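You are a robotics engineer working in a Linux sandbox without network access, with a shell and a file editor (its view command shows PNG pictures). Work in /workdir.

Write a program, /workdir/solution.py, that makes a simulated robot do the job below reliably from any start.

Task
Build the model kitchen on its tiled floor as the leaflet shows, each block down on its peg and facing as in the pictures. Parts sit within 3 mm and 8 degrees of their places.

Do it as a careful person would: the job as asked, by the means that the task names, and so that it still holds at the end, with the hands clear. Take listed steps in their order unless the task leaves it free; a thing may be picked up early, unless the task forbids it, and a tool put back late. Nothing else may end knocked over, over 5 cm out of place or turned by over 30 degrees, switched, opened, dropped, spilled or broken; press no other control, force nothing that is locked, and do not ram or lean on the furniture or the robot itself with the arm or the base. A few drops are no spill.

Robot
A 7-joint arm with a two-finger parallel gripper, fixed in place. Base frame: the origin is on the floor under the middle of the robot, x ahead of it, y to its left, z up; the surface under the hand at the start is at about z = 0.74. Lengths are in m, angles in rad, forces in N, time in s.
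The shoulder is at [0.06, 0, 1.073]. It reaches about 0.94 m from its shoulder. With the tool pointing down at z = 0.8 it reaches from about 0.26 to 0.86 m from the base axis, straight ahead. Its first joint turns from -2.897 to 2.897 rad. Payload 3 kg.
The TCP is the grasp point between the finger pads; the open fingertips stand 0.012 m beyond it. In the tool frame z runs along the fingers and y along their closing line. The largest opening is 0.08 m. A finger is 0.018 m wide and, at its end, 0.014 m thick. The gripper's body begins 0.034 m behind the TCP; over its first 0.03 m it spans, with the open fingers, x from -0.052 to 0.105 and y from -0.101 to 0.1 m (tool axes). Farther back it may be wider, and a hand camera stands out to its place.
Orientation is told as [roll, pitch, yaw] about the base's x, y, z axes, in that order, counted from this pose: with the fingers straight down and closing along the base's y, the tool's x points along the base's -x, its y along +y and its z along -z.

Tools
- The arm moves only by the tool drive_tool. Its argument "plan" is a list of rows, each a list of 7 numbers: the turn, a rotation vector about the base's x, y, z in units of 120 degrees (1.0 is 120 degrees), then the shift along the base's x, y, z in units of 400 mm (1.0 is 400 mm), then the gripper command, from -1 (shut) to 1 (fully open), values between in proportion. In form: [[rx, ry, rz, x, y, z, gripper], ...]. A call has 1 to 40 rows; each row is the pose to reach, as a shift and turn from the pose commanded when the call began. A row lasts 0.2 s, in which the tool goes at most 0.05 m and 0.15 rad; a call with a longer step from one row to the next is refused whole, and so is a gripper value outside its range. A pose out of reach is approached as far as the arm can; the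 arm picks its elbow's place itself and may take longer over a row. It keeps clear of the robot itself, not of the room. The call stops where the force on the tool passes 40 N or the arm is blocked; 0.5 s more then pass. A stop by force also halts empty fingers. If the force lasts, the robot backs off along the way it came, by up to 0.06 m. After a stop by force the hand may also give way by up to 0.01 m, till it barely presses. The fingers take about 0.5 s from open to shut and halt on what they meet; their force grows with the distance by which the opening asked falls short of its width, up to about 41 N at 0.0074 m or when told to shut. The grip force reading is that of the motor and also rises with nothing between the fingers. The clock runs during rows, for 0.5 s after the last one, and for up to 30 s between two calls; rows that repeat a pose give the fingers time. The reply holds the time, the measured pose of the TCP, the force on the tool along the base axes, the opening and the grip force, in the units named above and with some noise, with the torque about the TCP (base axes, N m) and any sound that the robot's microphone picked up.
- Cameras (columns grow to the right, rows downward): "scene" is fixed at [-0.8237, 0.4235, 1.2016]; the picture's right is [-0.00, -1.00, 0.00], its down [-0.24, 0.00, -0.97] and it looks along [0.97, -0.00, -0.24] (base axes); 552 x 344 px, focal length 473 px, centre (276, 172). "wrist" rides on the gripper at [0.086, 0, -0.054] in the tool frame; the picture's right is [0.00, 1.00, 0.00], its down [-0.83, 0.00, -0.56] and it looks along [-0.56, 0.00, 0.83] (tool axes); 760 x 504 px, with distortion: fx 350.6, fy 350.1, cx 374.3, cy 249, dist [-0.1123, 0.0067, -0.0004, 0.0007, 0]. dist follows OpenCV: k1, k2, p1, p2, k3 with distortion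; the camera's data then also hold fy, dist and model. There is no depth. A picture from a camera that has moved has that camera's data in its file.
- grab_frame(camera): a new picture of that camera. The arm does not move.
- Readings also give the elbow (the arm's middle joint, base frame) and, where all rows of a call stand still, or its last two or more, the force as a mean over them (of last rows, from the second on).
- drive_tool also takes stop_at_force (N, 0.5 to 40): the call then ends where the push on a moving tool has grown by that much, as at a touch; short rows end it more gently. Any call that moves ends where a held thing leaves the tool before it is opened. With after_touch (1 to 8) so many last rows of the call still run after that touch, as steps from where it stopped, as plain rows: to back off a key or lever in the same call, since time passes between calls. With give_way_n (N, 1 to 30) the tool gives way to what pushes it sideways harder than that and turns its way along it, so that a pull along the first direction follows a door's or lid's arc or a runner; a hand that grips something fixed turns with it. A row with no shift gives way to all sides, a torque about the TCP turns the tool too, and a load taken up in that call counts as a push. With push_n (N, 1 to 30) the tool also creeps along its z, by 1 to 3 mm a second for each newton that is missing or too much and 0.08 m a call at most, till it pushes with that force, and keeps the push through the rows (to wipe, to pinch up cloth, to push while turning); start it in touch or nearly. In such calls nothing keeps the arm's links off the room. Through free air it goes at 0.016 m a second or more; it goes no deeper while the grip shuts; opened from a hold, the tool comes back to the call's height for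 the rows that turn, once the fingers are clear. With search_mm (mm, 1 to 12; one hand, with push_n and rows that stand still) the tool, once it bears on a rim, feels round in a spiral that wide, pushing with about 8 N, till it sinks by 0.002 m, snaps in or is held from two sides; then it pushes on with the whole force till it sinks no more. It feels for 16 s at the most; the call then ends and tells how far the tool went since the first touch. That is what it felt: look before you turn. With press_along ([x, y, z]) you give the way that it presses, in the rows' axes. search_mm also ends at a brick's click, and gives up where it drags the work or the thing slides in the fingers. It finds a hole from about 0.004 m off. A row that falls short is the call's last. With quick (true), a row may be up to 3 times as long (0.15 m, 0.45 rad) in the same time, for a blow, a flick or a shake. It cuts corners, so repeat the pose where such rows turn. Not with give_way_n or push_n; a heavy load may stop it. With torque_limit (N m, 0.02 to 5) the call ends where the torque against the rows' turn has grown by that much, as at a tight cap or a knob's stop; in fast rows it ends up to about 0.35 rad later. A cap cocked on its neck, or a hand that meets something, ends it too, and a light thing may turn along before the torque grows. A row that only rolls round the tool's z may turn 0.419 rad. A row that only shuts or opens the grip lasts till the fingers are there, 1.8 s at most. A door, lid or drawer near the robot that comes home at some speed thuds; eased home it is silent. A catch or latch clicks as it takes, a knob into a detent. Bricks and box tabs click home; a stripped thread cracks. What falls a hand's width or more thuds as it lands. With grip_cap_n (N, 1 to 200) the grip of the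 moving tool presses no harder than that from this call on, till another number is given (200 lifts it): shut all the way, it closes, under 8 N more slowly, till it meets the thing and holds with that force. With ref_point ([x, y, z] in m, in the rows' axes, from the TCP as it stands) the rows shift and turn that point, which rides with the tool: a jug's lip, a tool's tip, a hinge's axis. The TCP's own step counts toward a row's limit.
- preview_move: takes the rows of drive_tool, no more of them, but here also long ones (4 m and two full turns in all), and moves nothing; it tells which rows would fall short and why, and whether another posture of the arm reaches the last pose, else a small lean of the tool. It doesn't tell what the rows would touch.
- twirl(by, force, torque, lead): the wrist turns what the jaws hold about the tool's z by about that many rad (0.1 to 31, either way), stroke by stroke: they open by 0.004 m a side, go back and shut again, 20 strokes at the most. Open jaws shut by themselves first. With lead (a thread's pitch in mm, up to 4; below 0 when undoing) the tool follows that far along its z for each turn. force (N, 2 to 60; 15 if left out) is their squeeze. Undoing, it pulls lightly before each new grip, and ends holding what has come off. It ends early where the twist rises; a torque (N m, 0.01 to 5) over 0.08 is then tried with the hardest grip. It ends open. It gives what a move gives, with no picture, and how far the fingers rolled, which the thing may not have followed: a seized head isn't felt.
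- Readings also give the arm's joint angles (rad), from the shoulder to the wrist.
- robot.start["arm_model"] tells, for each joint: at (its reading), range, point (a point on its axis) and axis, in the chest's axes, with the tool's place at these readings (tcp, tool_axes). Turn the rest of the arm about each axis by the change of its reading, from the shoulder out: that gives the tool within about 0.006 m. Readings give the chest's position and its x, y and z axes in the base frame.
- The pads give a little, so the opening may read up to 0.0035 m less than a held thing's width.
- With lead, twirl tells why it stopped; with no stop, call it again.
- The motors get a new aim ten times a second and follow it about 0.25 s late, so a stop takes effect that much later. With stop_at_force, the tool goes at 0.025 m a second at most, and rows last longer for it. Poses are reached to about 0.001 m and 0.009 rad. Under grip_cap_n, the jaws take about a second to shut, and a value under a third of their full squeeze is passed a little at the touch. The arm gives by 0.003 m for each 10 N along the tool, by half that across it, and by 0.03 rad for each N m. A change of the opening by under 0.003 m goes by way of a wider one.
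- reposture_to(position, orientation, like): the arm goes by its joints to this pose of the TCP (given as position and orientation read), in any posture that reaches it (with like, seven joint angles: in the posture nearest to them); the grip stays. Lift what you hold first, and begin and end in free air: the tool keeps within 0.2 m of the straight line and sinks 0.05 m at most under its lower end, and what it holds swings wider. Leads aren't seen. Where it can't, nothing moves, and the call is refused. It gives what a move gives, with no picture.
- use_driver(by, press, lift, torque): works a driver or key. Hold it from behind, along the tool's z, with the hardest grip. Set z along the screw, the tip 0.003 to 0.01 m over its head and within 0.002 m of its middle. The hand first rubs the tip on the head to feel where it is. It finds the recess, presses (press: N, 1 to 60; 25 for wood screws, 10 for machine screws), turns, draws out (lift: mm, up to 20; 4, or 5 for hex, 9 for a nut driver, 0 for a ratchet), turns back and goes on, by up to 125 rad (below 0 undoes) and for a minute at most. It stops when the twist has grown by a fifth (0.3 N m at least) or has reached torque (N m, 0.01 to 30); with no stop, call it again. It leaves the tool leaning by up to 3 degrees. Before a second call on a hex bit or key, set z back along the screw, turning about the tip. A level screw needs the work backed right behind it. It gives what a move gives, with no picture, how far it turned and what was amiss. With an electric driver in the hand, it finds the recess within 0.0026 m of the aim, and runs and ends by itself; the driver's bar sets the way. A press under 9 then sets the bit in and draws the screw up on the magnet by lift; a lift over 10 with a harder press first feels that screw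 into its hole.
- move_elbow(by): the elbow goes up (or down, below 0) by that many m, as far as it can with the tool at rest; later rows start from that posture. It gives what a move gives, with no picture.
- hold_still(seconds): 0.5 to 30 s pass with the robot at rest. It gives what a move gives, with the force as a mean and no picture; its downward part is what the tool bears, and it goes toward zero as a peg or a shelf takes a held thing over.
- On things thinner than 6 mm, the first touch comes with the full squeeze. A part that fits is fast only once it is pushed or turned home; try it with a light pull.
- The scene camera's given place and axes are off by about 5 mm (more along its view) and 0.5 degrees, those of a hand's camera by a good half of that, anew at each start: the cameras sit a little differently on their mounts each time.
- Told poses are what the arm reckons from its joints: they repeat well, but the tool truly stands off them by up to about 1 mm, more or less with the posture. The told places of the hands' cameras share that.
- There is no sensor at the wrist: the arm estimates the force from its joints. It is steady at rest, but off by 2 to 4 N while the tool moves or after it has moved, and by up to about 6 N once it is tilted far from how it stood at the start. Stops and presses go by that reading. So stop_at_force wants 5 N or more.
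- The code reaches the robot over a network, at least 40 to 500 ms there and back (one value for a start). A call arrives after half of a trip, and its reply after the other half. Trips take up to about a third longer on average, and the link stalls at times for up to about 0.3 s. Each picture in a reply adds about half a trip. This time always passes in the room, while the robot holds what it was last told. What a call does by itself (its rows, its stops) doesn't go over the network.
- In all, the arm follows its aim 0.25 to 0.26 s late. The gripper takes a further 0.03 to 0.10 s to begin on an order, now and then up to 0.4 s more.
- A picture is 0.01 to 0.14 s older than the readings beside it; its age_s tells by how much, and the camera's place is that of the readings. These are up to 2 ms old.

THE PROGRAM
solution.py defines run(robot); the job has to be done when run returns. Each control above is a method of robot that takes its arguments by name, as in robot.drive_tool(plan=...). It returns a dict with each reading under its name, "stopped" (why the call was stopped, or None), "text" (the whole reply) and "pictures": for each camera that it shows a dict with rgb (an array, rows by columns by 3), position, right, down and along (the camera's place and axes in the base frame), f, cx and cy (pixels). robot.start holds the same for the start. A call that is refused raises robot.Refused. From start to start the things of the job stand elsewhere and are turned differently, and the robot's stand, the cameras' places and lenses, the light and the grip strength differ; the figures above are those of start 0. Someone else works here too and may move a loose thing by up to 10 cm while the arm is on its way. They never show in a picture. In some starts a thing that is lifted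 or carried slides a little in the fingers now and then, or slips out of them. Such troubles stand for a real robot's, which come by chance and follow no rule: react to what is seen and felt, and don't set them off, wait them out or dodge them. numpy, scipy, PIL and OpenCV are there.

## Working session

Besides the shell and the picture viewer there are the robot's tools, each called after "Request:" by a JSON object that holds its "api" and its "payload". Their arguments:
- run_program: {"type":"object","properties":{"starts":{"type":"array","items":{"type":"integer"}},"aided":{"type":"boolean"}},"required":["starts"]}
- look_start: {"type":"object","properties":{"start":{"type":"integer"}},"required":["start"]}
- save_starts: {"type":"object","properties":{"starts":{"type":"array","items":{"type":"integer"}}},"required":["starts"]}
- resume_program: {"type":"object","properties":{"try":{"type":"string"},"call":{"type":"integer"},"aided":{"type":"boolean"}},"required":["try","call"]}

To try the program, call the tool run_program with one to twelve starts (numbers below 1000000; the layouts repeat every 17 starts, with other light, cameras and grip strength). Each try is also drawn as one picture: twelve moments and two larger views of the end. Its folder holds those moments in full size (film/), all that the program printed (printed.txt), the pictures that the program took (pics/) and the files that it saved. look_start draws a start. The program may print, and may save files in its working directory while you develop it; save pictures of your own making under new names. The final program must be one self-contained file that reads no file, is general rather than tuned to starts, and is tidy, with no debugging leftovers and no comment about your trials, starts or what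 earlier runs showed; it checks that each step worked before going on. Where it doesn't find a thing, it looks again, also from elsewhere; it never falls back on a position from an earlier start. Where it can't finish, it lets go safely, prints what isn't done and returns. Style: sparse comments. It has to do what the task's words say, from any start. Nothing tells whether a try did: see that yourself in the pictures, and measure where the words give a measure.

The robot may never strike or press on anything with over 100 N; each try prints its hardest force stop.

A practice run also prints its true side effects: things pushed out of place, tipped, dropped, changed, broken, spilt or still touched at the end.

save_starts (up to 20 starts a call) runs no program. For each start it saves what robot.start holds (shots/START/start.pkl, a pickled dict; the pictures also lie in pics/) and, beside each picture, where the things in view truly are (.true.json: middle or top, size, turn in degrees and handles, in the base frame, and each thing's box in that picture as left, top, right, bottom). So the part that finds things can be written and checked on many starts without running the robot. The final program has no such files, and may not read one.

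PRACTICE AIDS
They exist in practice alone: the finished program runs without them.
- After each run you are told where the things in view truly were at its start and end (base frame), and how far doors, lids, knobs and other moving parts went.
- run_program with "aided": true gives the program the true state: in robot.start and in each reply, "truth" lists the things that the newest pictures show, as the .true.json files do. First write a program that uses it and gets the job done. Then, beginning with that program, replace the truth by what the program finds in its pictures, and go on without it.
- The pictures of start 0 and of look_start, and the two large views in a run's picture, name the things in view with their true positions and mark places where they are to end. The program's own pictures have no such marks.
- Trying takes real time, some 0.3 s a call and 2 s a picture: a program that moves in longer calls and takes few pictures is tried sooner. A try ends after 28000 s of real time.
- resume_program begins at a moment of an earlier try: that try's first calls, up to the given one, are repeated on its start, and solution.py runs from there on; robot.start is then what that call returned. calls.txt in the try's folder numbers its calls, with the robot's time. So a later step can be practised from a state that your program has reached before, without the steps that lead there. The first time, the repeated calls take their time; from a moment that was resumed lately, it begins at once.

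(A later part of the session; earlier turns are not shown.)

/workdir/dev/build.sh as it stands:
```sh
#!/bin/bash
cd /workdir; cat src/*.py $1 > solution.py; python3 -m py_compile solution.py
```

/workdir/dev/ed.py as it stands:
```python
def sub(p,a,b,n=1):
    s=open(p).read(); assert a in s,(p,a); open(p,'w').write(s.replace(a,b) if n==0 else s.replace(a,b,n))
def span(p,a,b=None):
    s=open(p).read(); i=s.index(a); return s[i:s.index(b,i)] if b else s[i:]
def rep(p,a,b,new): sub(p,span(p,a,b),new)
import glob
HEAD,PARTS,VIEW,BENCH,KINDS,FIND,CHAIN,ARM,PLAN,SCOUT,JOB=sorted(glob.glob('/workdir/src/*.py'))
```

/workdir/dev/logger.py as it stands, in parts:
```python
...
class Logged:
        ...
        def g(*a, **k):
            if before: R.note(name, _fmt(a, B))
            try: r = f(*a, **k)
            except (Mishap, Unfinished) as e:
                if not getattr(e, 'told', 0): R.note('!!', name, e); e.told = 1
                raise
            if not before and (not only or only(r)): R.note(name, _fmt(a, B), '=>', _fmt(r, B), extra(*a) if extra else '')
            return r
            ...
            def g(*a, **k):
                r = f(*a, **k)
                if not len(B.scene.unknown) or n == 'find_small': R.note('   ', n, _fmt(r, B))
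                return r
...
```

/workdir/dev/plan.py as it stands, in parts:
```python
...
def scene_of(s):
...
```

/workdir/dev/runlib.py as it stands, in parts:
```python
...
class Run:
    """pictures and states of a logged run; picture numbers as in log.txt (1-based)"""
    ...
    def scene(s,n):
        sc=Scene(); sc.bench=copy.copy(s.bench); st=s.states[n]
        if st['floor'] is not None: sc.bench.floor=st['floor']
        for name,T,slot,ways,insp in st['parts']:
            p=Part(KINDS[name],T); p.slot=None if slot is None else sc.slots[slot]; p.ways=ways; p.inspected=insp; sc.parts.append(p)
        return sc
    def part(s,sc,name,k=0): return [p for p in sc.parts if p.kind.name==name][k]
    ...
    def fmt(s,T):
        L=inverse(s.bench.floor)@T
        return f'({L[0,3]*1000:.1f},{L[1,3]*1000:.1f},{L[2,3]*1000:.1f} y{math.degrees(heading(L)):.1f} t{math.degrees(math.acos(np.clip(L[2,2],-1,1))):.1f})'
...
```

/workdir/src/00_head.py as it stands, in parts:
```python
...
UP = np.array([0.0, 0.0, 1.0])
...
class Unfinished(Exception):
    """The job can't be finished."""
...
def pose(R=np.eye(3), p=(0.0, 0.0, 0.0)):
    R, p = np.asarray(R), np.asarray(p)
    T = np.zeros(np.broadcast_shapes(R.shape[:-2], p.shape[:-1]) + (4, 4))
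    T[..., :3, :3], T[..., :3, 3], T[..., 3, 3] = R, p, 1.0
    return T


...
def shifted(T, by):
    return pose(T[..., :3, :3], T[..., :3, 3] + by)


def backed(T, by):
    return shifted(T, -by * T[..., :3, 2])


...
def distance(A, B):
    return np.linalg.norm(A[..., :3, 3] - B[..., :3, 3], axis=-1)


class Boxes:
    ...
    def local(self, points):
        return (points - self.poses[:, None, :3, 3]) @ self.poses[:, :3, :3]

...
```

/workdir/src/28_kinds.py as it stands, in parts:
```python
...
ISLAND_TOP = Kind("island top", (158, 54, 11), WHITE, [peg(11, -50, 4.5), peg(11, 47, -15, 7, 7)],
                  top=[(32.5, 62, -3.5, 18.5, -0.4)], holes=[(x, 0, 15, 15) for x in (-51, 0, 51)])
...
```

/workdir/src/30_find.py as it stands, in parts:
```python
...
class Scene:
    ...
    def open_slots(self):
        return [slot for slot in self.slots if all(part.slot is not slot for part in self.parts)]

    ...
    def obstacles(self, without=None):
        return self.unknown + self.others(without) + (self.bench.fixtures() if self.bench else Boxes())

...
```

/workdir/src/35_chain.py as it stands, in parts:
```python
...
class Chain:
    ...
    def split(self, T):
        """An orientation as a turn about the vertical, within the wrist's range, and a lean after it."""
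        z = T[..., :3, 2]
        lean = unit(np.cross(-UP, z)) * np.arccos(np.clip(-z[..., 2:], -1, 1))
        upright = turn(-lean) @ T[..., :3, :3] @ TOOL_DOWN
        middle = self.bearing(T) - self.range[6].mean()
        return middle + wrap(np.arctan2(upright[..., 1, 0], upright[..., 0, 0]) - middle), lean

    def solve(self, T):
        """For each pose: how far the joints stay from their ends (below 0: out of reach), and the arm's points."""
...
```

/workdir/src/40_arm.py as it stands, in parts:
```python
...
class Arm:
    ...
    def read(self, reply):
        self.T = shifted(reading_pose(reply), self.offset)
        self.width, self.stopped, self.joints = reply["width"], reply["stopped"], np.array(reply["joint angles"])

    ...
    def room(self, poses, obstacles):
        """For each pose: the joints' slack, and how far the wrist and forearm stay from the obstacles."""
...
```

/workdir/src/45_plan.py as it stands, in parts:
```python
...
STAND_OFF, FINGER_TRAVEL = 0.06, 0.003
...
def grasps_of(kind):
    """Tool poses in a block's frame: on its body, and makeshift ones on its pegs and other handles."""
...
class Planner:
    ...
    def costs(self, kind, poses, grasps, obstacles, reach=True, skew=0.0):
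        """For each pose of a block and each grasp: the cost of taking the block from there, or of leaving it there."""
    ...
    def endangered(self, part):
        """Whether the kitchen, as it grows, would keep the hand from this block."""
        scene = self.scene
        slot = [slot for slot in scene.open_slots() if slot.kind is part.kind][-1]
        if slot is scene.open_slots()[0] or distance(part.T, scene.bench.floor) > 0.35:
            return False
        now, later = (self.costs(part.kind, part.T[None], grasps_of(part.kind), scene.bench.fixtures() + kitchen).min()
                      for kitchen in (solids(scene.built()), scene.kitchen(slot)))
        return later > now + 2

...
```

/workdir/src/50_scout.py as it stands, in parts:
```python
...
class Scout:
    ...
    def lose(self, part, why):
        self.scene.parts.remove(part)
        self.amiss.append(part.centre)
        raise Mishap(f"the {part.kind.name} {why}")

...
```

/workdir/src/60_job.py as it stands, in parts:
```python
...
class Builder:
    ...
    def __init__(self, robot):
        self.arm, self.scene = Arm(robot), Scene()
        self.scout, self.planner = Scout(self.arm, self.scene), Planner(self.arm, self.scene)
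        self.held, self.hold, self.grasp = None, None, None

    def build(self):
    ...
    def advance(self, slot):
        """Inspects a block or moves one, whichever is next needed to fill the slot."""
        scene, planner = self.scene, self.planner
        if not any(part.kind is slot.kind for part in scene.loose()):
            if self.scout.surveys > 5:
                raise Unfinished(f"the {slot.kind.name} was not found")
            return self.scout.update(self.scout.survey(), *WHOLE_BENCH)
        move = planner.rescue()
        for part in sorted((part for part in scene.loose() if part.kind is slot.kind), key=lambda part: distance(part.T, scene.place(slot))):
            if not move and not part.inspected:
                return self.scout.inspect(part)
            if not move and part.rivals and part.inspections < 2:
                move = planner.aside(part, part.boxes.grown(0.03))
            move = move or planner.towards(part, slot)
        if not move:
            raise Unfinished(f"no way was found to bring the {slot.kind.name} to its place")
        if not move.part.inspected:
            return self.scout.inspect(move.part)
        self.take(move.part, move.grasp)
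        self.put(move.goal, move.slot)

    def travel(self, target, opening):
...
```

```bash
cd /workdir; cat src/20_view.py src/25_bench.py
```

```text
# ---------------------------------------------------------------- pictures

HIDDEN, THING, WOOD, MAT = range(4)
WOOD_HUE, MAT_HUE = (0.073, -0.173), (-0.37, -0.153)


def tint(rgb):
    """Red and blue against green, as logarithms, and the logarithm of green."""
    r, g, b = np.moveaxis(np.log(np.asarray(rgb, np.float32) + 6), -1, 0)
    return np.stack([r - g, b - g, g], -1)


def has_hue(tints, hue, least, aside):
    along = tints[..., :2] @ np.float32(hue) / np.dot(hue, hue)
    return (along > least) & (along < 2.3) & (np.abs(tints[..., :2] @ unit(np.float32([-hue[1], hue[0]]))) < aside)


class View:
    """A picture with its camera. `mount` corrects the told place of the camera; `grey` is the tiled floor's tint."""

    def __init__(self, picture, mount=np.eye(4), blind=Boxes(), grey=None):
        self.rgb, self.grey = np.ascontiguousarray(picture["rgb"], dtype=np.uint8), grey
        axes = Rotation.from_matrix(np.array([picture["right"], picture["down"], picture["along"]]).T).as_matrix()
        self.told = pose(axes, picture["position"])
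        self.T = self.told @ mount
        self.focal = np.array([picture["f"], picture.get("fy", picture["f"])])
        self.centre = np.array([picture["cx"], picture["cy"]])
        self.dist = np.array(picture.get("dist", np.zeros(5)), dtype=float)
        self.size = np.array(self.rgb.shape[1::-1])
        self.free = cv2.circle(np.zeros(self.rgb.shape[:2], np.uint8), self.centre.astype(int), int(1.17 * self.focal[0]), 1, -1)
        self.free[self.silhouette(blind.moved(self.told))] = 0

    @property
    def eye(self):
        return self.T[:3, 3]

    def within(self, frame):
        """The same picture, for points that are given in another frame."""
        view = copy.copy(self)
        view.T = inverse(frame) @ self.T
        return view

    def project(self, points):
        q = (points - self.eye) @ self.T[:3, :3]
        depth = np.maximum(q[..., 2], 1e-4)
        x, y = np.clip(q[..., 0] / depth, -4, 4), np.clip(q[..., 1] / depth, -4, 4)
        k1, k2, p1, p2, k3 = self.dist
        r2 = np.minimum(x * x + y * y, 2.6)
        gain = 1 + r2 * (k1 + r2 * (k2 + r2 * k3)) + 2 * (p1 * y + p2 * x)
        return np.stack([x * gain + p2 * r2, y * gain + p1 * r2], -1) * self.focal + self.centre

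    def slope(self, points):
        """How the pixel of each point changes as the point moves: (n, 2, 3)."""
        uv = self.project(points[:, None] + np.vstack([np.zeros(3), np.eye(3) * 1e-5]))
        return np.swapaxes(uv[:, 1:] - uv[:, :1], 1, 2) / 1e-5

    def rays(self, uv):
        K = np.array([[self.focal[0], 0, self.centre[0]], [0, self.focal[1], self.centre[1]], [0, 0, 1]])
        xy = cv2.undistortPointsIter(np.reshape(uv, (-1, 1, 2)).astype(float), K, self.dist, None, None, (3, 30, 1e-6))
        return np.column_stack([xy[:, 0], np.ones(len(xy))]) @ self.T[:3, :3].T

    def on_level(self, uv, z):
        rays = self.rays(uv)
        return self.eye + rays * ((z - self.eye[2]) / np.minimum(rays[:, 2], -1e-3))[:, None]

    def silhouette(self, boxes):
        mask = np.zeros(self.rgb.shape[:2], np.uint8)
        for box in boxes.corners().reshape(-1, 8, 3):
            outline = self.project((box[:, None] + box).reshape(-1, 3) / 2)
            cv2.fillConvexPoly(mask, cv2.convexHull(np.clip(outline, -3000, 3000).astype(np.int32)), 1)
        return mask > 0

    def lookup(self, image, uv):
        """The image's values at the nearest pixels, and 0 outside of it."""
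        u, v = (uv[..., 0] + 0.5).astype(np.int32), (uv[..., 1] + 0.5).astype(np.int32)
        inside = (u >= 4) & (v >= 4) & (u < self.size[0] - 4) & (v < self.size[1] - 4)
        values = image[v * inside, u * inside]
        return values * inside.reshape(inside.shape + (1,) * (image.ndim - 2))

    def shows(self, uv):
        return self.lookup(self.free, uv) > 0

    def colours(self, uv):
        grid = np.reshape(uv, (len(uv), -1, 2)).astype(np.float32)
        values = cv2.remap(self.rgb, grid, None, cv2.INTER_LINEAR, borderMode=cv2.BORDER_REPLICATE)
        return values.reshape(uv.shape[:-1] + (3,)).astype(np.float32)

    def flattened(self, T, xs, ys):
        """The picture laid onto the plane z = 0 of a frame, and where it shows that plane."""
        uv = self.project(apply(T, grid(xs, ys, [0.0])[:, :, 0]))
        return self.colours(uv), self.shows(uv)

    def tints(self):
        return (tint(cv2.GaussianBlur(self.rgb.astype(np.float32), (0, 0), 1.0)) - self.grey).astype(np.float16)

    def cover(self):
        """Each pixel as HIDDEN by the hand, taken by a THING, or bare WOOD or MAT."""
        tints = self.tints.astype(np.float32)
        return np.uint8(np.select([has_hue(tints, WOOD_HUE, 0.6, 0.1), has_hue(tints, MAT_HUE, 0.55, 0.13)], [WOOD, MAT], THING) * self.free)

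    def edge_map(self):
        """At half size, for six directions: how near each pixel is to an edge that runs that way."""
        image = cv2.GaussianBlur(self.rgb.astype(np.float32), (0, 0), 1.1)
        image = np.log(image + 30)
        dx, dy = cv2.Sobel(image, -1, 1, 0), cv2.Sobel(image, -1, 0, 1)
        xx, yy, xy = (dx * dx).sum(2), (dy * dy).sum(2), (dx * dy).sum(2)
        power, angle = xx + yy, 0.5 * np.arctan2(2 * xy, xx - yy)
        crest = cv2.Canny(*(np.int16(1000 * np.sqrt(power) * f(angle)) for f in (np.cos, np.sin)), 60, 110, L2gradient=True)
        near_thing = cv2.dilate(cv2.morphologyEx(np.uint8(self.cover == THING), cv2.MORPH_OPEN, np.ones((3, 3))), np.ones((5, 5)))
        strength = 255 * power / (power + 0.035) * (crest > 0) * self.free * (0.35 + 0.65 * near_thing)
        layers = []
        for k in range(6):
            layer = np.uint8(strength * (np.abs(np.sin(angle - k * math.pi / 6)) > 0.92))
            for radius in range(7):
                shape = cv2.getStructuringElement(cv2.MORPH_CROSS if radius % 2 else cv2.MORPH_RECT, (3, 3))
                layer = np.maximum(layer, cv2.subtract(cv2.dilate(layer, shape), 30))
            layers.append(np.where(self.free, np.maximum(layer, 1), 0)[::2, ::2])
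        return np.pad(np.array(layers), ((0, 0), (1, 1), (1, 1)))

    def find_edges(self, points, tangents, thin, reach):
        """Searches across each model edge for an edge (or a thin dark line) in the picture.

        Returns the offsets in pixels, their strengths and how the offsets change as the points move."""
        uv, slope = self.project(points), self.slope(points)
        along = unit((slope @ tangents[..., None])[..., 0])
        across = along[:, ::-1] * (-1, 1)
        steps = np.arange(-math.ceil(reach) - 3, math.ceil(reach) + 4)
        strip = (uv[:, None, None] + steps[:, None, None] * across[:, None, None]
                 + np.array([-2.0, 0.0, 2.0])[:, None] * along[:, None, None])
        profile = self.colours(strip).sum(2) / 3
        level = profile[:, 2:-2].sum(2) / 3
        contrast = np.linalg.norm(profile[:, 3:-1] - profile[:, 1:-3], axis=2)
        dip = np.maximum((profile[:, 4:] + profile[:, :-4]).sum(2) / 3 - 2 * level, 0)
        contrast = np.where(thin[:, None], dip, contrast)
        left, middle, right = contrast[:, :-2], contrast[:, 1:-1], contrast[:, 2:]
        offset = steps[3:-3] + np.clip(0.5 * (right - left) / np.maximum(2 * middle - left - right, 1e-6), -0.5, 0.5)
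        ratio = (middle / (level[:, 1:-1] + 40) / 0.09) ** 2
        strength = ratio / (1 + ratio) * (middle >= left) * (middle >= right) * (np.abs(offset) <= reach)
        best = np.argmax(strength * ratio ** 0.1 * np.exp(-(offset / reach) ** 2), axis=1)
        rows = np.arange(len(best))
        return offset[rows, best], strength[rows, best], (across[:, None] @ slope)[:, 0]


class Outline:
    """Sample points along the edges of a shape, with the faces that meet there. Round things show only their silhouettes."""

    def __init__(self, boxes, spacing, lines=(), tubes=(), core=Boxes()):
        segments = []
        for T, half in zip(boxes.poses, boxes.halves):
            for a in range(3):
                for s, t in itertools.product((-1, 1), repeat=2):
                    n1, n2 = s * T[:3, (a + 1) % 3], t * T[:3, (a + 2) % 3]
                    middle = T[:3, 3] + n1 * half[(a + 1) % 3] + n2 * half[(a + 2) % 3]
                    if half[a] > 3.1 * MM:
                        segments.append((middle, T[:3, a] * half[a], n1, n2, False, False))
        for start, end, normal, thin in lines:
            segments.append((np.add(start, end) * MM / 2, np.subtract(end, start) * MM / 2, normal, normal, thin, False))
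        for start, end, radius in tubes:
            middle, half = np.add(start, end) * MM / 2, np.subtract(end, start) * MM / 2
            normals = turn(np.outer(np.arange(25) * math.pi / 12, unit(half))) @ (1, 0, 0)
            segments += [(middle + radius * MM * normals[k], half, normals[k - 1], normals[k + 1], False, True) for k in range(1, 24, 2)]
        rows = []
        for middle, half, *traits in segments:
            length = np.linalg.norm(half)
            n = max(2, round(2 * length / spacing))
            rows += [(middle + half * (1 - min(0.3, MM / length)) * ((2 * k + 1) / n - 1), half / length, *traits) for k in range(n)]
        self.points, self.tangents, self.n1, self.n2, self.thin, self.smooth = (np.array(column) for column in zip(*rows))
        self.solid, self.size = (boxes + core).grown(-0.3 * MM), len(rows) - 0.75 * self.smooth.sum()

    def near(self, point, radius):
        outline, kept = copy.copy(self), np.linalg.norm(self.points - point, axis=1) < radius
        for name in ("points", "tangents", "n1", "n2", "thin", "smooth"):
            setattr(outline, name, getattr(self, name)[kept])
        return outline

    def visible(self, view, T, others=Boxes()):
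        """Indices of the samples in sight, and which of those lie on the silhouette."""
        eye = apply(inverse(T), view.eye)
        sight = unit(eye - self.points)
        a, b = (sight * self.n1).sum(1), (sight * self.n2).sum(1)
        front, back = np.maximum(a, b), np.minimum(a, b)
        facing = np.where(self.smooth, front * back < 0, (front > 0.1) & (np.abs(back - 0.05) > 0.05))
        index = np.flatnonzero(facing & view.shows(view.project(apply(T, self.points))))
        if len(index):
            index = index[~(self.solid + others.moved(inverse(T))).hide(eye, self.points[index] + sight[index] * 0.6 * MM)]
        return index, back[index] < 0


def edge_rows(outline, T, view, index, reach, about):
    """Weighted linear equations for a small motion of T that brings its edges onto the picture's."""
    points = apply(T, outline.points[index])
    offset, strength, slope = view.find_edges(points, outline.tangents[index] @ T[:3, :3].T, outline.thin[index], reach)
    return np.hstack([slope, np.cross(points - about, slope)]), offset, strength


def robust_step(J, offset, strength, scale, stiffness, pull):
    """Solves J step = offset, outliers aside, against springs that pull the step towards `pull`."""
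    step = np.zeros(J.shape[1])
    for spread in (2.0, 1.3, 1.0, 1.0):
        weighted = J.T * (strength / (1 + ((offset - J @ step) / (scale * spread)) ** 2) ** 2)
        step = np.linalg.solve(weighted @ J + np.diag(stiffness), weighted @ offset + stiffness * pull)
    return step


LOOSE, SNUG, TIGHT = np.repeat([0.02, 0.4], 3), np.repeat([0.003, 0.08], 3), np.repeat([0.001, 0.01], 3)
SLIDING = np.array([1, 1, 0.01, 0.01, 0.01, 1])


def fit(outline, T, views, others=Boxes(), reaches=(6, 4, 3, 2), play=LOOSE):
    """Refines a pose on the edges in the views; `play` is how far each coordinate is expected to be off."""
    about = apply(T, outline.points.mean(0))
    total = np.zeros(6)
    for reach in reaches:
        seen = [(view, outline.visible(view, T, others)[0]) for view in views]
        rows = [edge_rows(outline, T, view, index, reach, about + total[:3]) for view, index in seen if len(index)]
        if not rows:
            break
        J, offset, strength = (np.concatenate(column) for column in zip(*rows))
        step = robust_step(J, offset, strength, 0.4 * reach, (0.5 * reach / play) ** 2, -total)
        T = twisted(T, step, about + total[:3])
        total += step
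    return T


def agreement(outline, T, views, others=Boxes(), reach=1.5):
    """The share of the edges in sight that the pictures bear out, and how much of them is in sight."""
    found = expected = 0.0
    for view in views:
        index, silhouette = outline.visible(view, T, others)
        if len(index):
            _, offset, strength = edge_rows(outline, T, view, index, reach + 0.5, T[:3, 3])
            weight = np.where(silhouette, 1.0, 0.5)
            found += weight @ (strength * np.exp(-0.5 * (offset / reach) ** 2))
            expected += weight.sum()
    return found / (expected + 1.0), expected


def support(outline, T, views, others):
    """Like the agreement, but higher for a pose that accounts for more edges."""
    share, amount = agreement(outline, T, views, others)
    return 1.6 * (share - 0.3) * amount / outline.size


BOX_EDGES = np.array([(i, j) for i, j in itertools.combinations(range(8), 2) if np.abs(CORNERS[i] - CORNERS[j]).sum() == 2])
EDGE_MIDDLES = CORNERS[BOX_EDGES].mean(1)


def rough_score(half, views, poses):
    """For many poses of a box: how much of its edges lies near edges in the pictures."""
    if len(poses) > 3000:
        return np.concatenate([rough_score(half, views, poses[i:i + 3000]) for i in range(0, len(poses), 3000)])
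    points = apply(poses, np.vstack([CORNERS, EDGE_MIDDLES]) * half)
    found, expected = np.zeros(len(poses)), np.full(len(poses), 30.0)
    for view in views:
        eye = ((view.eye - poses[:, None, :3, 3]) @ poses[:, :3, :3]).astype(np.float32)
        faces = ((eye * np.float32(EDGE_MIDDLES) > half) @ np.ones(3, np.float32))
        uv = np.float32(view.project(points) / 2 + 1.5)
        first, middle, last = uv[:, BOX_EDGES[:, 0]], uv[:, 8:], uv[:, BOX_EDGES[:, 1]]
        du, dv = np.moveaxis(last - first, -1, 0)
        weight = np.minimum(np.hypot(du, dv), 45) * np.float32([0, 1, 0.5])[faces.astype(int)]
        layer = np.rint(np.arctan2(dv, du) * (6 / math.pi) + 12).astype(np.int32) % 6
        _, rows, columns = view.edge_map.shape
        for at in (0.75 * first + 0.25 * middle, 0.25 * first + 0.75 * middle, 0.25 * last + 0.75 * middle, 0.75 * last + 0.25 * middle):
            u, v = np.clip(at[..., 0], 0, columns - 1).astype(np.int32), np.clip(at[..., 1], 0, rows - 1).astype(np.int32)
            near = view.edge_map.take((layer * rows + v) * columns + u)
            found += (weight * near).sum(1) / 255
            expected += (weight * (near > 0)).sum(1)
    return found / expected


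def climb(score, half, poses, spread, rounds=7, tries=40):
    """Moves each pose of a box to where its score is higher, by random steps that shrink."""
    random = np.random.default_rng(0)
    for k in range(rounds):
        steps = random.normal(size=(len(poses), tries, 6)) * np.repeat(spread, 3) * 0.76 ** k * (random.random((len(poses), tries, 6)) < 0.6)
        steps[:, 0] = 0
        pivots = apply(poses, random.uniform(-1, 1, (tries, 3)) * half)
        R = turn(steps[..., 3:].reshape(-1, 3)).reshape(len(poses), tries, 3, 3)
        moved = pose(R, pivots + steps[..., :3] - (R @ pivots[..., None])[..., 0]) @ poses[:, None]
        scores = score(moved.reshape(-1, 4, 4)).reshape(len(poses), tries)
        poses = moved[np.arange(len(poses)), scores.argmax(1)]
    return poses, scores.max(1)


# ---------------------------------------------------------------- the bench

FLOOR_OUTLINE = Outline(FLOOR, 0.005, TILE_LINES)


def find_floor(view, level):
    """The pose of the tiled floor, from the pattern of its orange pegs, and how clearly its faintest pegs show."""
    cell = 0.003
    axis = np.arange(-0.45, 0.45, cell)
    frame = pose(p=view.on_level(view.centre, level + 0.005)[0])
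    colours, seen = view.flattened(frame, axis, axis)
    warmth = tint(colours) @ np.float32([1, -1, 0])
    spots = np.clip(cv2.GaussianBlur(warmth, (0, 0), 1.3) - ndimage.maximum_filter(
        cv2.GaussianBlur(warmth, (0, 0), 1.0), footprint=np.abs(np.hypot(*np.mgrid[-7:8, -7:8]) - 6.3) < 0.5), 0, 0.25)
    spots = np.pad(cv2.dilate(spots * seen, np.ones((3, 3))) + cv2.GaussianBlur(spots * seen, (0, 0), 1.2), 50)
    pegs, n, best = np.column_stack([FLOOR_PEGS, np.zeros(9)]) * MM, len(axis), (-1, None, None)
    for yaw in np.radians(np.arange(0, 360, 2)):
        values = np.array([spots[i:i + n, j:j + n] for i, j, _ in np.rint(pegs @ turn_z(yaw).T / cell).astype(int) + 50])
        i, j = np.unravel_index(values.sum(0).argmax(), (n, n))
        if values[:, i, j].sum() > best[0]:
            best = values[:, i, j].sum(), np.sort(values[:, i, j])[1], frame @ pose(turn_z(yaw), (axis[i], axis[j], -0.005))
    return best[2], best[1]


def calibrate(views, floor):
    """Finds the camera's error on its mount together with the floor's pose; the views are corrected."""
    mount, total = inverse(views[0].told) @ views[0].T, np.zeros(12)
    play = np.r_[0.02, 0.02, 0.01, 1e-4, 1e-4, 0.1, np.full(3, 0.005), np.full(3, 0.008)]
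    for reach in (10, 7, 5, 3, 2, 2):
        rows = []
        for view in views:
            index = FLOOR_OUTLINE.visible(view, floor)[0]
            J, offset, strength = edge_rows(FLOOR_OUTLINE, floor, view, index, reach, floor[:3, 3])
            about_eye = J[:, 3:] + np.cross(floor[:3, 3] - view.eye, J[:, :3])
            rows.append((np.hstack([J, -J[:, :3] @ view.T[:3, :3], -about_eye @ view.T[:3, :3]]), offset, strength))
        step = robust_step(*(np.concatenate(column) for column in zip(*rows)), 0.4 * reach, (3 / play) ** 2, -total)
        floor, mount, total = twisted(floor, step[:6], floor[:3, 3]), mount @ pose(turn(step[9:]), step[6:9]), total + step
        for view in views:
            view.T = view.told @ mount
    return floor, mount


def floor_grey(views, floor):
    points = apply(floor, grid(np.arange(-0.13, 0.13, 0.01), np.arange(-0.08, 0.08, 0.01), [0.0]).reshape(-1, 3))
    pixels = [(view, view.project(points)) for view in views]
    return np.median(np.concatenate([tint(view.colours(uv))[view.shows(uv)] for view, uv in pixels]), axis=0)


def share(views, points, classes):
    """For each point, the share of the pictures showing it in which it falls on these classes of pixel."""
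    cover = np.array([view.lookup(view.cover, view.project(points)) for view in views])
    return np.isin(cover, classes).sum(0) / np.maximum((cover != HIDDEN).sum(0), 1)


def bounding_box(points, low, high):
    """The smallest upright box round some points of the plane; its x runs along its longer side."""
    centre, size, angle = cv2.minAreaRect(np.float32(points))
    T = pose(turn_z(math.radians(angle + 90 * (size[1] > size[0]))), (*centre, (low + high) / 2))
    return Boxes(T, (max(size) / 2, min(size) / 2, (high - low) / 2))


class Bench:
    """The things that stay in place. Its frame lies on the mat, with x along the bench and y away from the robot."""

    def __init__(self, views, floor, shoulder):
        axis = np.arange(-0.7, 0.7, 0.004)
        cells = grid(axis, axis, [MAT_LEVEL])[:, :, 0]
        green = ndimage.binary_opening(share(views, apply(floor, cells), [MAT]) > 0.3, iterations=2)
        labels = ndimage.label(green | (np.abs(cells[..., :2]) < FLOOR.halves[0, :2] + 0.03).all(2))[0]
        T = floor @ bounding_box(cells[green & (labels == labels[len(axis) // 2, len(axis) // 2])][:, :2], MAT_LEVEL, MAT_LEVEL).poses[0]
        T = T @ pose(turn_z(math.pi * (T[:3, 1] @ (T[:3, 3] - shoulder) < 0)))
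        self.frame = fit(Outline(WORK_MAT, 0.01), T, views, reaches=(16, 10, 6, 4, 3), play=np.array([0.02, 0.02, 1e-5, 1e-5, 1e-5, 0.03]))
        self.mat = WORK_MAT.moved(self.frame)
        self.floor, self.leaflet, self.trays = floor, Boxes(), Boxes()
        self.table = Boxes.spanning(block(2000, 1200, -60, -10, y=380)).moved(self.frame)

    def fixtures(self):
        return FLOOR.moved(self.floor) + self.mat + self.table + self.leaflet + self.trays

    def backdrop(self):
        """The fixtures that are neither wood nor mat."""
        return self.leaflet + self.trays + FLOOR[:1].grown(-0.002).moved(self.floor)

    def occluders(self):
        return self.backdrop() + (self.mat + self.table).grown(-0.001)

    def level(self, points, margin=0.0):
        """The height of the ground under each point, with the mat and the floor wider by a margin."""
        height = np.full(len(points), self.floor[2, 3] + TABLE_LEVEL)
        for box, level in ((self.mat, MAT_LEVEL), (FLOOR[:1].moved(self.floor), 0.0)):
            height[box.grown(UP + margin).contain(points)] = self.floor[2, 3] + level
        return height

    def find_leaflet(self, views):
        """The leaflet leans back behind the mat; the space behind it counts as solid."""
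        places = grid(np.arange(-0.3, 0.3, 0.006), np.arange(0.1, 0.32, 0.005), [-0.003]).reshape(-1, 3)
        poses = self.frame @ pose(turn([-math.pi / 6, 0, 0]), places) @ LEAFLET.poses[0]
        score = functools.partial(rough_score, LEAFLET.halves[0], views)
        poses, scores = climb(score, LEAFLET.halves[0], poses[np.argsort(-score(poses))[:8]], (0.004, 0.015))
        self.leaflet = Boxes(poses[scores.argmax()] @ pose(p=(0, 0.06, 0)), LEAFLET.halves + (0, 0.06, 0))

    def find_surroundings(self, views):
        """The table's front and ends, and the trays: wide things that hide the wood behind the mat."""
        xs, ys = np.arange(-1.0, 1.0, 0.005), np.arange(-0.35, 0.5, 0.005)
        cells = grid(xs, ys, [TABLE_LEVEL - MAT_LEVEL])[:, :, 0]
        bare = ndimage.binary_opening(share(views, apply(self.frame, cells), [WOOD, MAT]) > 0.5, iterations=3)
        front = ys[np.argmax(bare[np.abs(xs) < 0.4].mean(0) > 0.5)]
        left, right = xs[bare[:, (ys > 0) & (ys < 0.2)].mean(1) > 0.5][[0, -1]]
        self.table = Boxes.spanning(np.array([left, right, front, 0.6, -0.06, -0.01]) / MM).moved(self.frame)
        taken = share(views, apply(self.frame, cells + TRAY_HEIGHT * UP), [THING]) > 0.8
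        taken &= ~ndimage.binary_erosion(bare) & (cells[..., 0] > left + 0.01) & (cells[..., 0] < right - 0.01) & (cells[..., 1] > 0.1)
        beside = np.abs(self.leaflet.local(apply(self.frame, cells.reshape(-1, 3)))[0, :, 0]) > LEAFLET.halves[0, 0] + 0.1
        labels, n = ndimage.label(ndimage.binary_opening(ndimage.binary_fill_holes(taken) & beside.reshape(taken.shape), np.ones((17, 17))))
        self.trays = join(bounding_box(cells[labels == k + 1][:, :2], -0.01, TRAY_HEIGHT - 0.01) for k in range(n)).grown(0.003).moved(self.frame)
```

```bash
cd /workdir; cat dev/plan.py dev/all.sh dev/runlib.py; grep -n "^def " dev/lib.py; ls /tmp/sc*.pkl
```

```text
exec(open('dev/det.py').read().split("if __name__")[0])
def scene_of(s):
    if not os.path.exists(f'/tmp/sc{s}.pkl'):
        sc,arm=scene_of0(s)
        pickle.dump(({k:(v.poses,v.halves) if isinstance(v,Boxes) else v for k,v in vars(sc.bench).items()},[(p.kind.name,p.T) for p in sc.parts]),open(f'/tmp/sc{s}.pkl','wb'))
    b,parts=pickle.load(open(f'/tmp/sc{s}.pkl','rb')); sc=Scene(); sc.bench=Bench.__new__(Bench)
    for k,v in b.items(): setattr(sc.bench,k,Boxes(*v) if isinstance(v,tuple) else v)
    sc.parts=[Part(KINDS[n],T) for n,T in parts]
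    class R: start=pickle.load(open(f'/workdir/shots/{s%17}/start.pkl','rb'))
    return sc,Arm(R)
def scene_of0(s):
    b,V=bench_of(s); sc=Scene(); sc.bench=b
    sc.parts=[Part(KINDS[n],T) for n,T in pickle.load(open(f'/tmp/ori{s}.pkl','rb'))]
    class R: start=pickle.load(open(f'/workdir/shots/{s%17}/start.pkl','rb'))
    for p in sc.parts:
        if p.kind is CUPBOARD:
            p.T=pose(turn_z(heading(p.T)),p.centre) if p.T[2,2]<.9 else p.T
        p.T=refit(p,nearest_views(V,p.centre,5),sc.occluders(p),b)[0]
    return sc,Arm(R)
def desc(sc,m):
    t0=m.part.T@m.grasp.pose; t1=m.goal@m.grasp.pose; f=apply(inverse(sc.bench.floor),m.goal[:3,3])*1000
    return f"{m.part.kind.name[:3]}{'' if m.slot else '>(%d,%d)'%tuple(f[:2])}{'P' if m.grasp.by_peg else 'H' if m.grasp.makeshift else ''}{'SKEW' if m.part.skew else ''}:{m.cost:.1f}/{math.degrees(math.acos(min(1,-t0[2,2]))):.0f}/{math.degrees(math.acos(min(1,-t1[2,2]))):.0f}"
if __name__=='__main__':
  for s in map(int,sys.argv[1:]):
    sc,arm=scene_of(s); P=Planner(arm,sc); t0=time.time(); o=[]; safe=set()
    for it in range(36):
        if not sc.open_slots(): break
        slot=sc.open_slots()[0]; m=None
        m=P.rescue()
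        if m: o.append('!')
        if not m:
            for p in sorted([p for p in sc.loose() if p.kind is slot.kind],key=lambda p:distance(p.T,sc.place(slot))-p.moves):
                m=P.towards(p,slot)
                if m: break
        if not m:
            g=grasps_of(p.kind); o.append(f'STUCK {slot.kind.name} r={np.linalg.norm((p.centre-arm.chain.shoulder)[:2]):.3f} {p.T[2]} {P.costs(p.kind,p.T[None],g,sc.obstacles(p),False).min()} {P.takings(p).min()}'); break
        o.append(desc(sc,m)) if (not m.slot or m.cost>3) else None
        G=m.grasp.pose; obs=sc.obstacles(m.part)
        m.part.T=skewed(m.part.T@G,m.part.skew)@inverse(G); a=backed(m.part.T@G,STAND_OFF)
        if arm.route(arm.T,a,hand(m.grasp.width+.006),sc.obstacles()) is None: o.append('NOROUTE1')
        if arm.route(shifted(m.part.T@G,.03*UP),shifted(m.goal@G,.018*UP),hand(m.grasp.width)+m.part.kind.boxes.moved(inverse(G)),obs) is None: o.append('NOROUTE2')
        arm.T=backed(m.goal@G,STAND_OFF)
        m.part.T,m.part.slot=(m.goal if m.slot else laid_flat(m.part.kind,m.goal,sc.bench)),m.slot; m.part.moves+=1
    print(s,f'{time.time()-t0:.0f}s',' '.join(o),flush=True)
#!/bin/bash
cd /workdir; (python3 $1 17 19 21 23 25 27 29 31 33 > /tmp/o1 2>&1 &  python3 $1 18 20 22 24 26 28 30 32 >/tmp/o2 2>&1; wait); sort -s -n -k1,1 /tmp/o1 /tmp/o2
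exec(open('/workdir/dev/lib.py').read())
KINDS={s.kind.name:s.kind for s in leaflet_steps()}
class Run:
    """pictures and states of a logged run; picture numbers as in log.txt (1-based)"""
    def __init__(s,name):
        s.dir=glob.glob(f'/workdir/runs/{name}')[0]; s.L=pickle.load(open(s.dir+'/log.pkl','rb'))
        s.files=[f for f in sorted(glob.glob(s.dir+'/pics/*wrist.png'),key=lambda f:int(f.split('/')[-1].split('_')[0]))][1:]
        s.bench=Bench.__new__(Bench)
        for k,v in s.L['bench'].items(): setattr(s.bench,k,Boxes(*v) if isinstance(v,tuple) else v)
        s.states={st['pic']:st for st in s.L['states']}
    def view(s,n):
        return View(load_pic(s.files[n-1]),s.L['mount'],fingers(s.states[n]['width']).moved(inverse(s.L['camera'])),s.L['grey'])
    def scene(s,n):
        sc=Scene(); sc.bench=copy.copy(s.bench); st=s.states[n]
        if st['floor'] is not None: sc.bench.floor=st['floor']
        for name,T,slot,ways,insp in st['parts']:
            p=Part(KINDS[name],T); p.slot=None if slot is None else sc.slots[slot]; p.ways=ways; p.inspected=insp; sc.parts.append(p)
        return sc
    def part(s,sc,name,k=0): return [p for p in sc.parts if p.kind.name==name][k]
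    def arm(s,n):
        st=int(s.dir.split('start')[1].split('_')[0])
        class R: start=pickle.load(open(f'/workdir/shots/{st%17}/start.pkl','rb'))
        a=Arm(R); a.camera,a.mount,a.grey,a.T,a.width=s.L['camera'],s.L['mount'],s.L['grey'],s.states[n]['T'],s.states[n]['width']; return a
    def fmt(s,T):
        L=inverse(s.bench.floor)@T
        return f'({L[0,3]*1000:.1f},{L[1,3]*1000:.1f},{L[2,3]*1000:.1f} y{math.degrees(heading(L)):.1f} t{math.degrees(math.acos(np.clip(L[2,2],-1,1))):.1f})'
def outline_pts(v,kind,T,others=Boxes()): return apply(T,kind.outline.points[kind.outline.visible(v,T,others)[0]])
def cover_zoom(v,p,half,n=300):
    w=copy.copy(v); w.rgb=np.uint8([[0,0,0],[255,255,255],[200,140,60],[0,150,60]])[v.cover]; return zoom(w,p,half,n)
7:def load_pic(png):
9:def run_pics(run): return [load_pic(f) for f in sorted(glob.glob(f'/workdir/runs/{run}/pics/*wrist.png'))]
10:def truth(s): return json.load(open(f'/workdir/shots/{s%17}/pics/000_scene.true.json'))['things']
11:def sheet(ims, w):
15:def save(im, name='a'): cv2.imwrite(f'/workdir/pics/{name}.png', im[:, :, ::-1] if im.ndim == 3 else im)
16:def rectify(view, T, xr, yr, res):
20:def zoom(view, p, half, n=300, pts=None):
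27:def mount_of(x): return pose(turn(x[:3]), x[3:6])
30:def blind(w=.08): return fingers(w).moved(inverse(CAMERA))
32:def survey(s):
39:def kind_of(t):
/tmp/sc17.pkl
/tmp/sc18.pkl
/tmp/sc19.pkl
/tmp/sc20.pkl
/tmp/sc21.pkl
/tmp/sc22.pkl
/tmp/sc23.pkl
/tmp/sc24.pkl
/tmp/sc25.pkl
/tmp/sc26.pkl
/tmp/sc27.pkl
/tmp/sc28.pkl
/tmp/sc29.pkl
/tmp/sc30.pkl
/tmp/sc31.pkl
/tmp/sc32.pkl
/tmp/sc33.pkl
```

```bash
cd /workdir; cat > /tmp/t.py <<'E'
exec(open('dev/plan.py').read().split("if __name__")[0])
sc,arm=scene_of(28); P=Planner(arm,sc)
p=[p for p in sc.parts if p.kind is ISLAND_TOP][0]; g=grasps_of(p.kind); obs=sc.obstacles(p)
c=P.costs(p.kind,p.T[None],g,obs,False)[0]
for i in np.flatnonzero(np.isfinite(c)):
    t=(p.T@g.pose[i])[None]; ts=np.concatenate([t,backed(t,STAND_OFF),shifted(t,.04*UP)])
    sl,gap=arm.room(ts,obs)
    if sl.min()>0:
        _,pts=arm.chain.solve(ts)
        print(i,round(c[i],1),g.width[i],g.by_peg[i],np.round(t[0,:3,2],2),sl.round(2),gap.round(3))
        print('  wrist in leaflet',np.round(sc.bench.leaflet.local(pts[:,5])[0],3).tolist(),'elbow',np.round(sc.bench.leaflet.local(pts[:1,3])[0],3), sc.bench.leaflet.halves)
print(arm.chain.axes.round(2), arm.chain.at, arm.chain.range)
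E
python3 /tmp/t.py
```

```text
Traceback (most recent call last):
  File "/tmp/t.py", line 1, in <module>
    exec(open('dev/plan.py').read().split("if __name__")[0])
    ~~~~^^^^^^^^^^^^^^^^^^^^^^^^^^^^^^^^^^^^^^^^^^^^^^^^^^^^
  File "<string>", line 1
    exec(open('dev/det.py').read().split("
                                         ^
SyntaxError: unterminated string literal (detected at line 1)
```

View /workdir/start0/pics/000_scene.png

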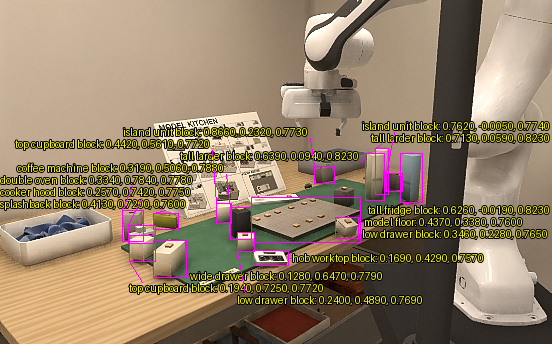

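```bash
cd /workdir; cat > dev/pl.py <<'E'
exec(open('/workdir/dev/plan.py').read().rsplit("if __name__",1)[0])
E
sed -i '1s/.*/exec(open("dev\/pl.py").read())/' /tmp/t.py; python3 /tmp/t.py
```

```text
3776 5.2 0.006999999999999999 True [ 0.23  0.24 -0.94] [0.3  0.54 0.36] [0.083 0.134 0.122]
  wrist in leaflet [[-0.202, -0.334, -0.067], [-0.2, -0.377, -0.026], [-0.203, -0.353, -0.032]] elbow [[-0.055 -0.698 -0.083]] [[0.21   0.0615 0.15  ]]
3783 5.2 0.006999999999999999 True [ 0.23  0.24 -0.94] [0.3  0.54 0.36] [0.083 0.134 0.122]
  wrist in leaflet [[-0.202, -0.334, -0.067], [-0.2, -0.377, -0.026], [-0.203, -0.353, -0.032]] elbow [[-0.055 -0.698 -0.083]] [[0.21   0.0615 0.15  ]]
[[ 0.    0.    1.  ]
 [-0.95  0.32  0.  ]
 [-0.08 -0.23  0.97]
 [-0.99  0.09 -0.06]
 [ 0.11  0.79 -0.61]
 [-0.99  0.14 -0.  ]
 [-0.   -0.   -1.  ]] [ 1.2462 -0.2457  0.2374  2.4655  0.0719  0.9186  1.4333] [[-2.8623  2.8623]
 [-1.7279  1.7279]
 [-2.8623  2.8623]
 [ 0.66    3.0369]
 [-2.8623  2.8623]
 [-0.576   3.1241]
 [-3.6477  2.0769]]
```

```bash
cd /workdir; cat > /tmp/t.py <<'E'
exec(open("dev/runlib.py").read())
R=Run('014_start11'); n=max(R.states); sc=R.scene(n); arm=R.arm(n); P=Planner(arm,sc)
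p=[p for p in sc.parts if p.kind is ISLAND_TOP][0]; g=grasps_of(p.kind); obs=sc.obstacles(p)
print(R.fmt(p.T))
c=P.costs(p.kind,p.T[None],g,obs,False)[0]
for i in np.flatnonzero(np.isfinite(c)):
    t=(p.T@g.pose[i])[None]; ts=np.concatenate([t,backed(t,STAND_OFF),shifted(t,.04*UP)])
    sl,gap=arm.room(ts,obs)
    if sl.min()>0:
        _,pts=arm.chain.solve(ts)
        print(i,round(c[i],1),g.width[i],g.by_peg[i],np.round(t[0,:3,2],2),sl.round(2),gap.round(3))
        print('  wrist in leaflet',np.round(sc.bench.leaflet.local(pts[:,5])[0],3).tolist(),'elbow',np.round(sc.bench.leaflet.local(pts[:1,3])[0],3), sc.bench.leaflet.halves)
        print(np.round(pts[0],3))
E
python3 /tmp/t.py; python3 dev/plan.py 28
```

```text
(-304.7,222.1,-14.1 y1.4 t10.8)
3776 5.2 0.006999999999999999 True [ 0.23  0.24 -0.94] [0.31 0.55 0.37] [-0.002  0.033  0.022]
  wrist in leaflet [[-0.195, -0.337, -0.075], [-0.193, -0.381, -0.035], [-0.196, -0.357, -0.041]] elbow [[-0.042 -0.698 -0.099]] [[0.21   0.0615 0.15  ]]
[[ 0.06  -0.     1.073]
 [ 0.06  -0.     1.073]
 [ 0.16   0.28   1.179]
 [ 0.173  0.305  1.101]
 [ 0.303  0.641  0.945]
 [ 0.303  0.641  0.945]
 [ 0.345  0.749  0.869]]
3783 5.2 0.006999999999999999 True [ 0.23  0.24 -0.94] [0.3  0.55 0.37] [-0.002  0.033  0.022]
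  wrist in leaflet [[-0.196, -0.337, -0.075], [-0.193, -0.381, -0.035], [-0.196, -0.357, -0.041]] elbow [[-0.043 -0.698 -0.099]] [[0.21   0.0615 0.15  ]]
[[ 0.06  -0.     1.073]
 [ 0.06  -0.     1.073]
 [ 0.16   0.28   1.179]
 [ 0.173  0.305  1.101]
 [ 0.303  0.641  0.945]
 [ 0.303  0.641  0.945]
 [ 0.345  0.749  0.869]]
28 75s low:4.1/30/30 ove>(-221,80):2.5/15/15 cup>(-81,170):0.8/12/30 fri>(588,-49):5.2/30/30 fri>(408,30):2.3/30/60 lar>(88,170):1.6/21/60 isl>(68,-49):6.6/0/0 islP:6.3/0/0 isl>(238,120):1.6/15/15 STUCK island top r=0.864 [-0.003  -0.1838  0.983   0.7514] 0.7530677778044588 inf
```

```bash
cd /workdir; cat > /tmp/e.py <<'E'
exec(open('dev/ed.py').read())
sub(PLAN,"if slot is scene.open_slots()[0] or distance(part.T, scene.bench.floor) > 0.35:","if slot is scene.open_slots()[0]:")
sub(JOB,"""        if not move:
            raise Unfinished(f"no way was found to bring the {slot.kind.name} to its place")
""","""        if not move:
            self.deadlocks += 1
            if self.deadlocks > 4:
                raise Unfinished(f"no way was found to bring the {slot.kind.name} to its place")
            planner.failures.clear()
            self.scout.lose(part, "seems out of reach as it lies")
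""")
sub(JOB,"self.held, self.hold, self.grasp = None, None, None\n","self.held, self.hold, self.grasp, self.deadlocks = None, None, None, 0\n")
E
python3 /tmp/e.py; dev/build.sh dev/logger.py; python3 dev/plan.py 28 18
```

```text
28 89s ! isl>(-281,150)P:17.0/19/30 low:4.1/30/30 ove>(-191,-9):2.6/15/15 cup>(-81,170):0.8/12/30 fri>(588,-49):5.2/30/30 fri>(408,30):2.3/30/60 lar>(88,170):1.6/21/60 isl>(68,-49):6.6/0/0 islP:6.3/0/0 isl>(238,120):1.6/15/15 isl:4.0/0/0
18 67s ! isl>(-589,-69):6.6/0/0 hob>(-509,20)P:9.5/15/15 lar>(110,170):1.2/30/30 isl>(60,-49):6.5/0/0 islP:6.0/0/0 isl>(300,-19):1.6/4/15 isl:4.4/0/0 tap:3.2/15/15 sca>(230,50):5.0/30/30
```

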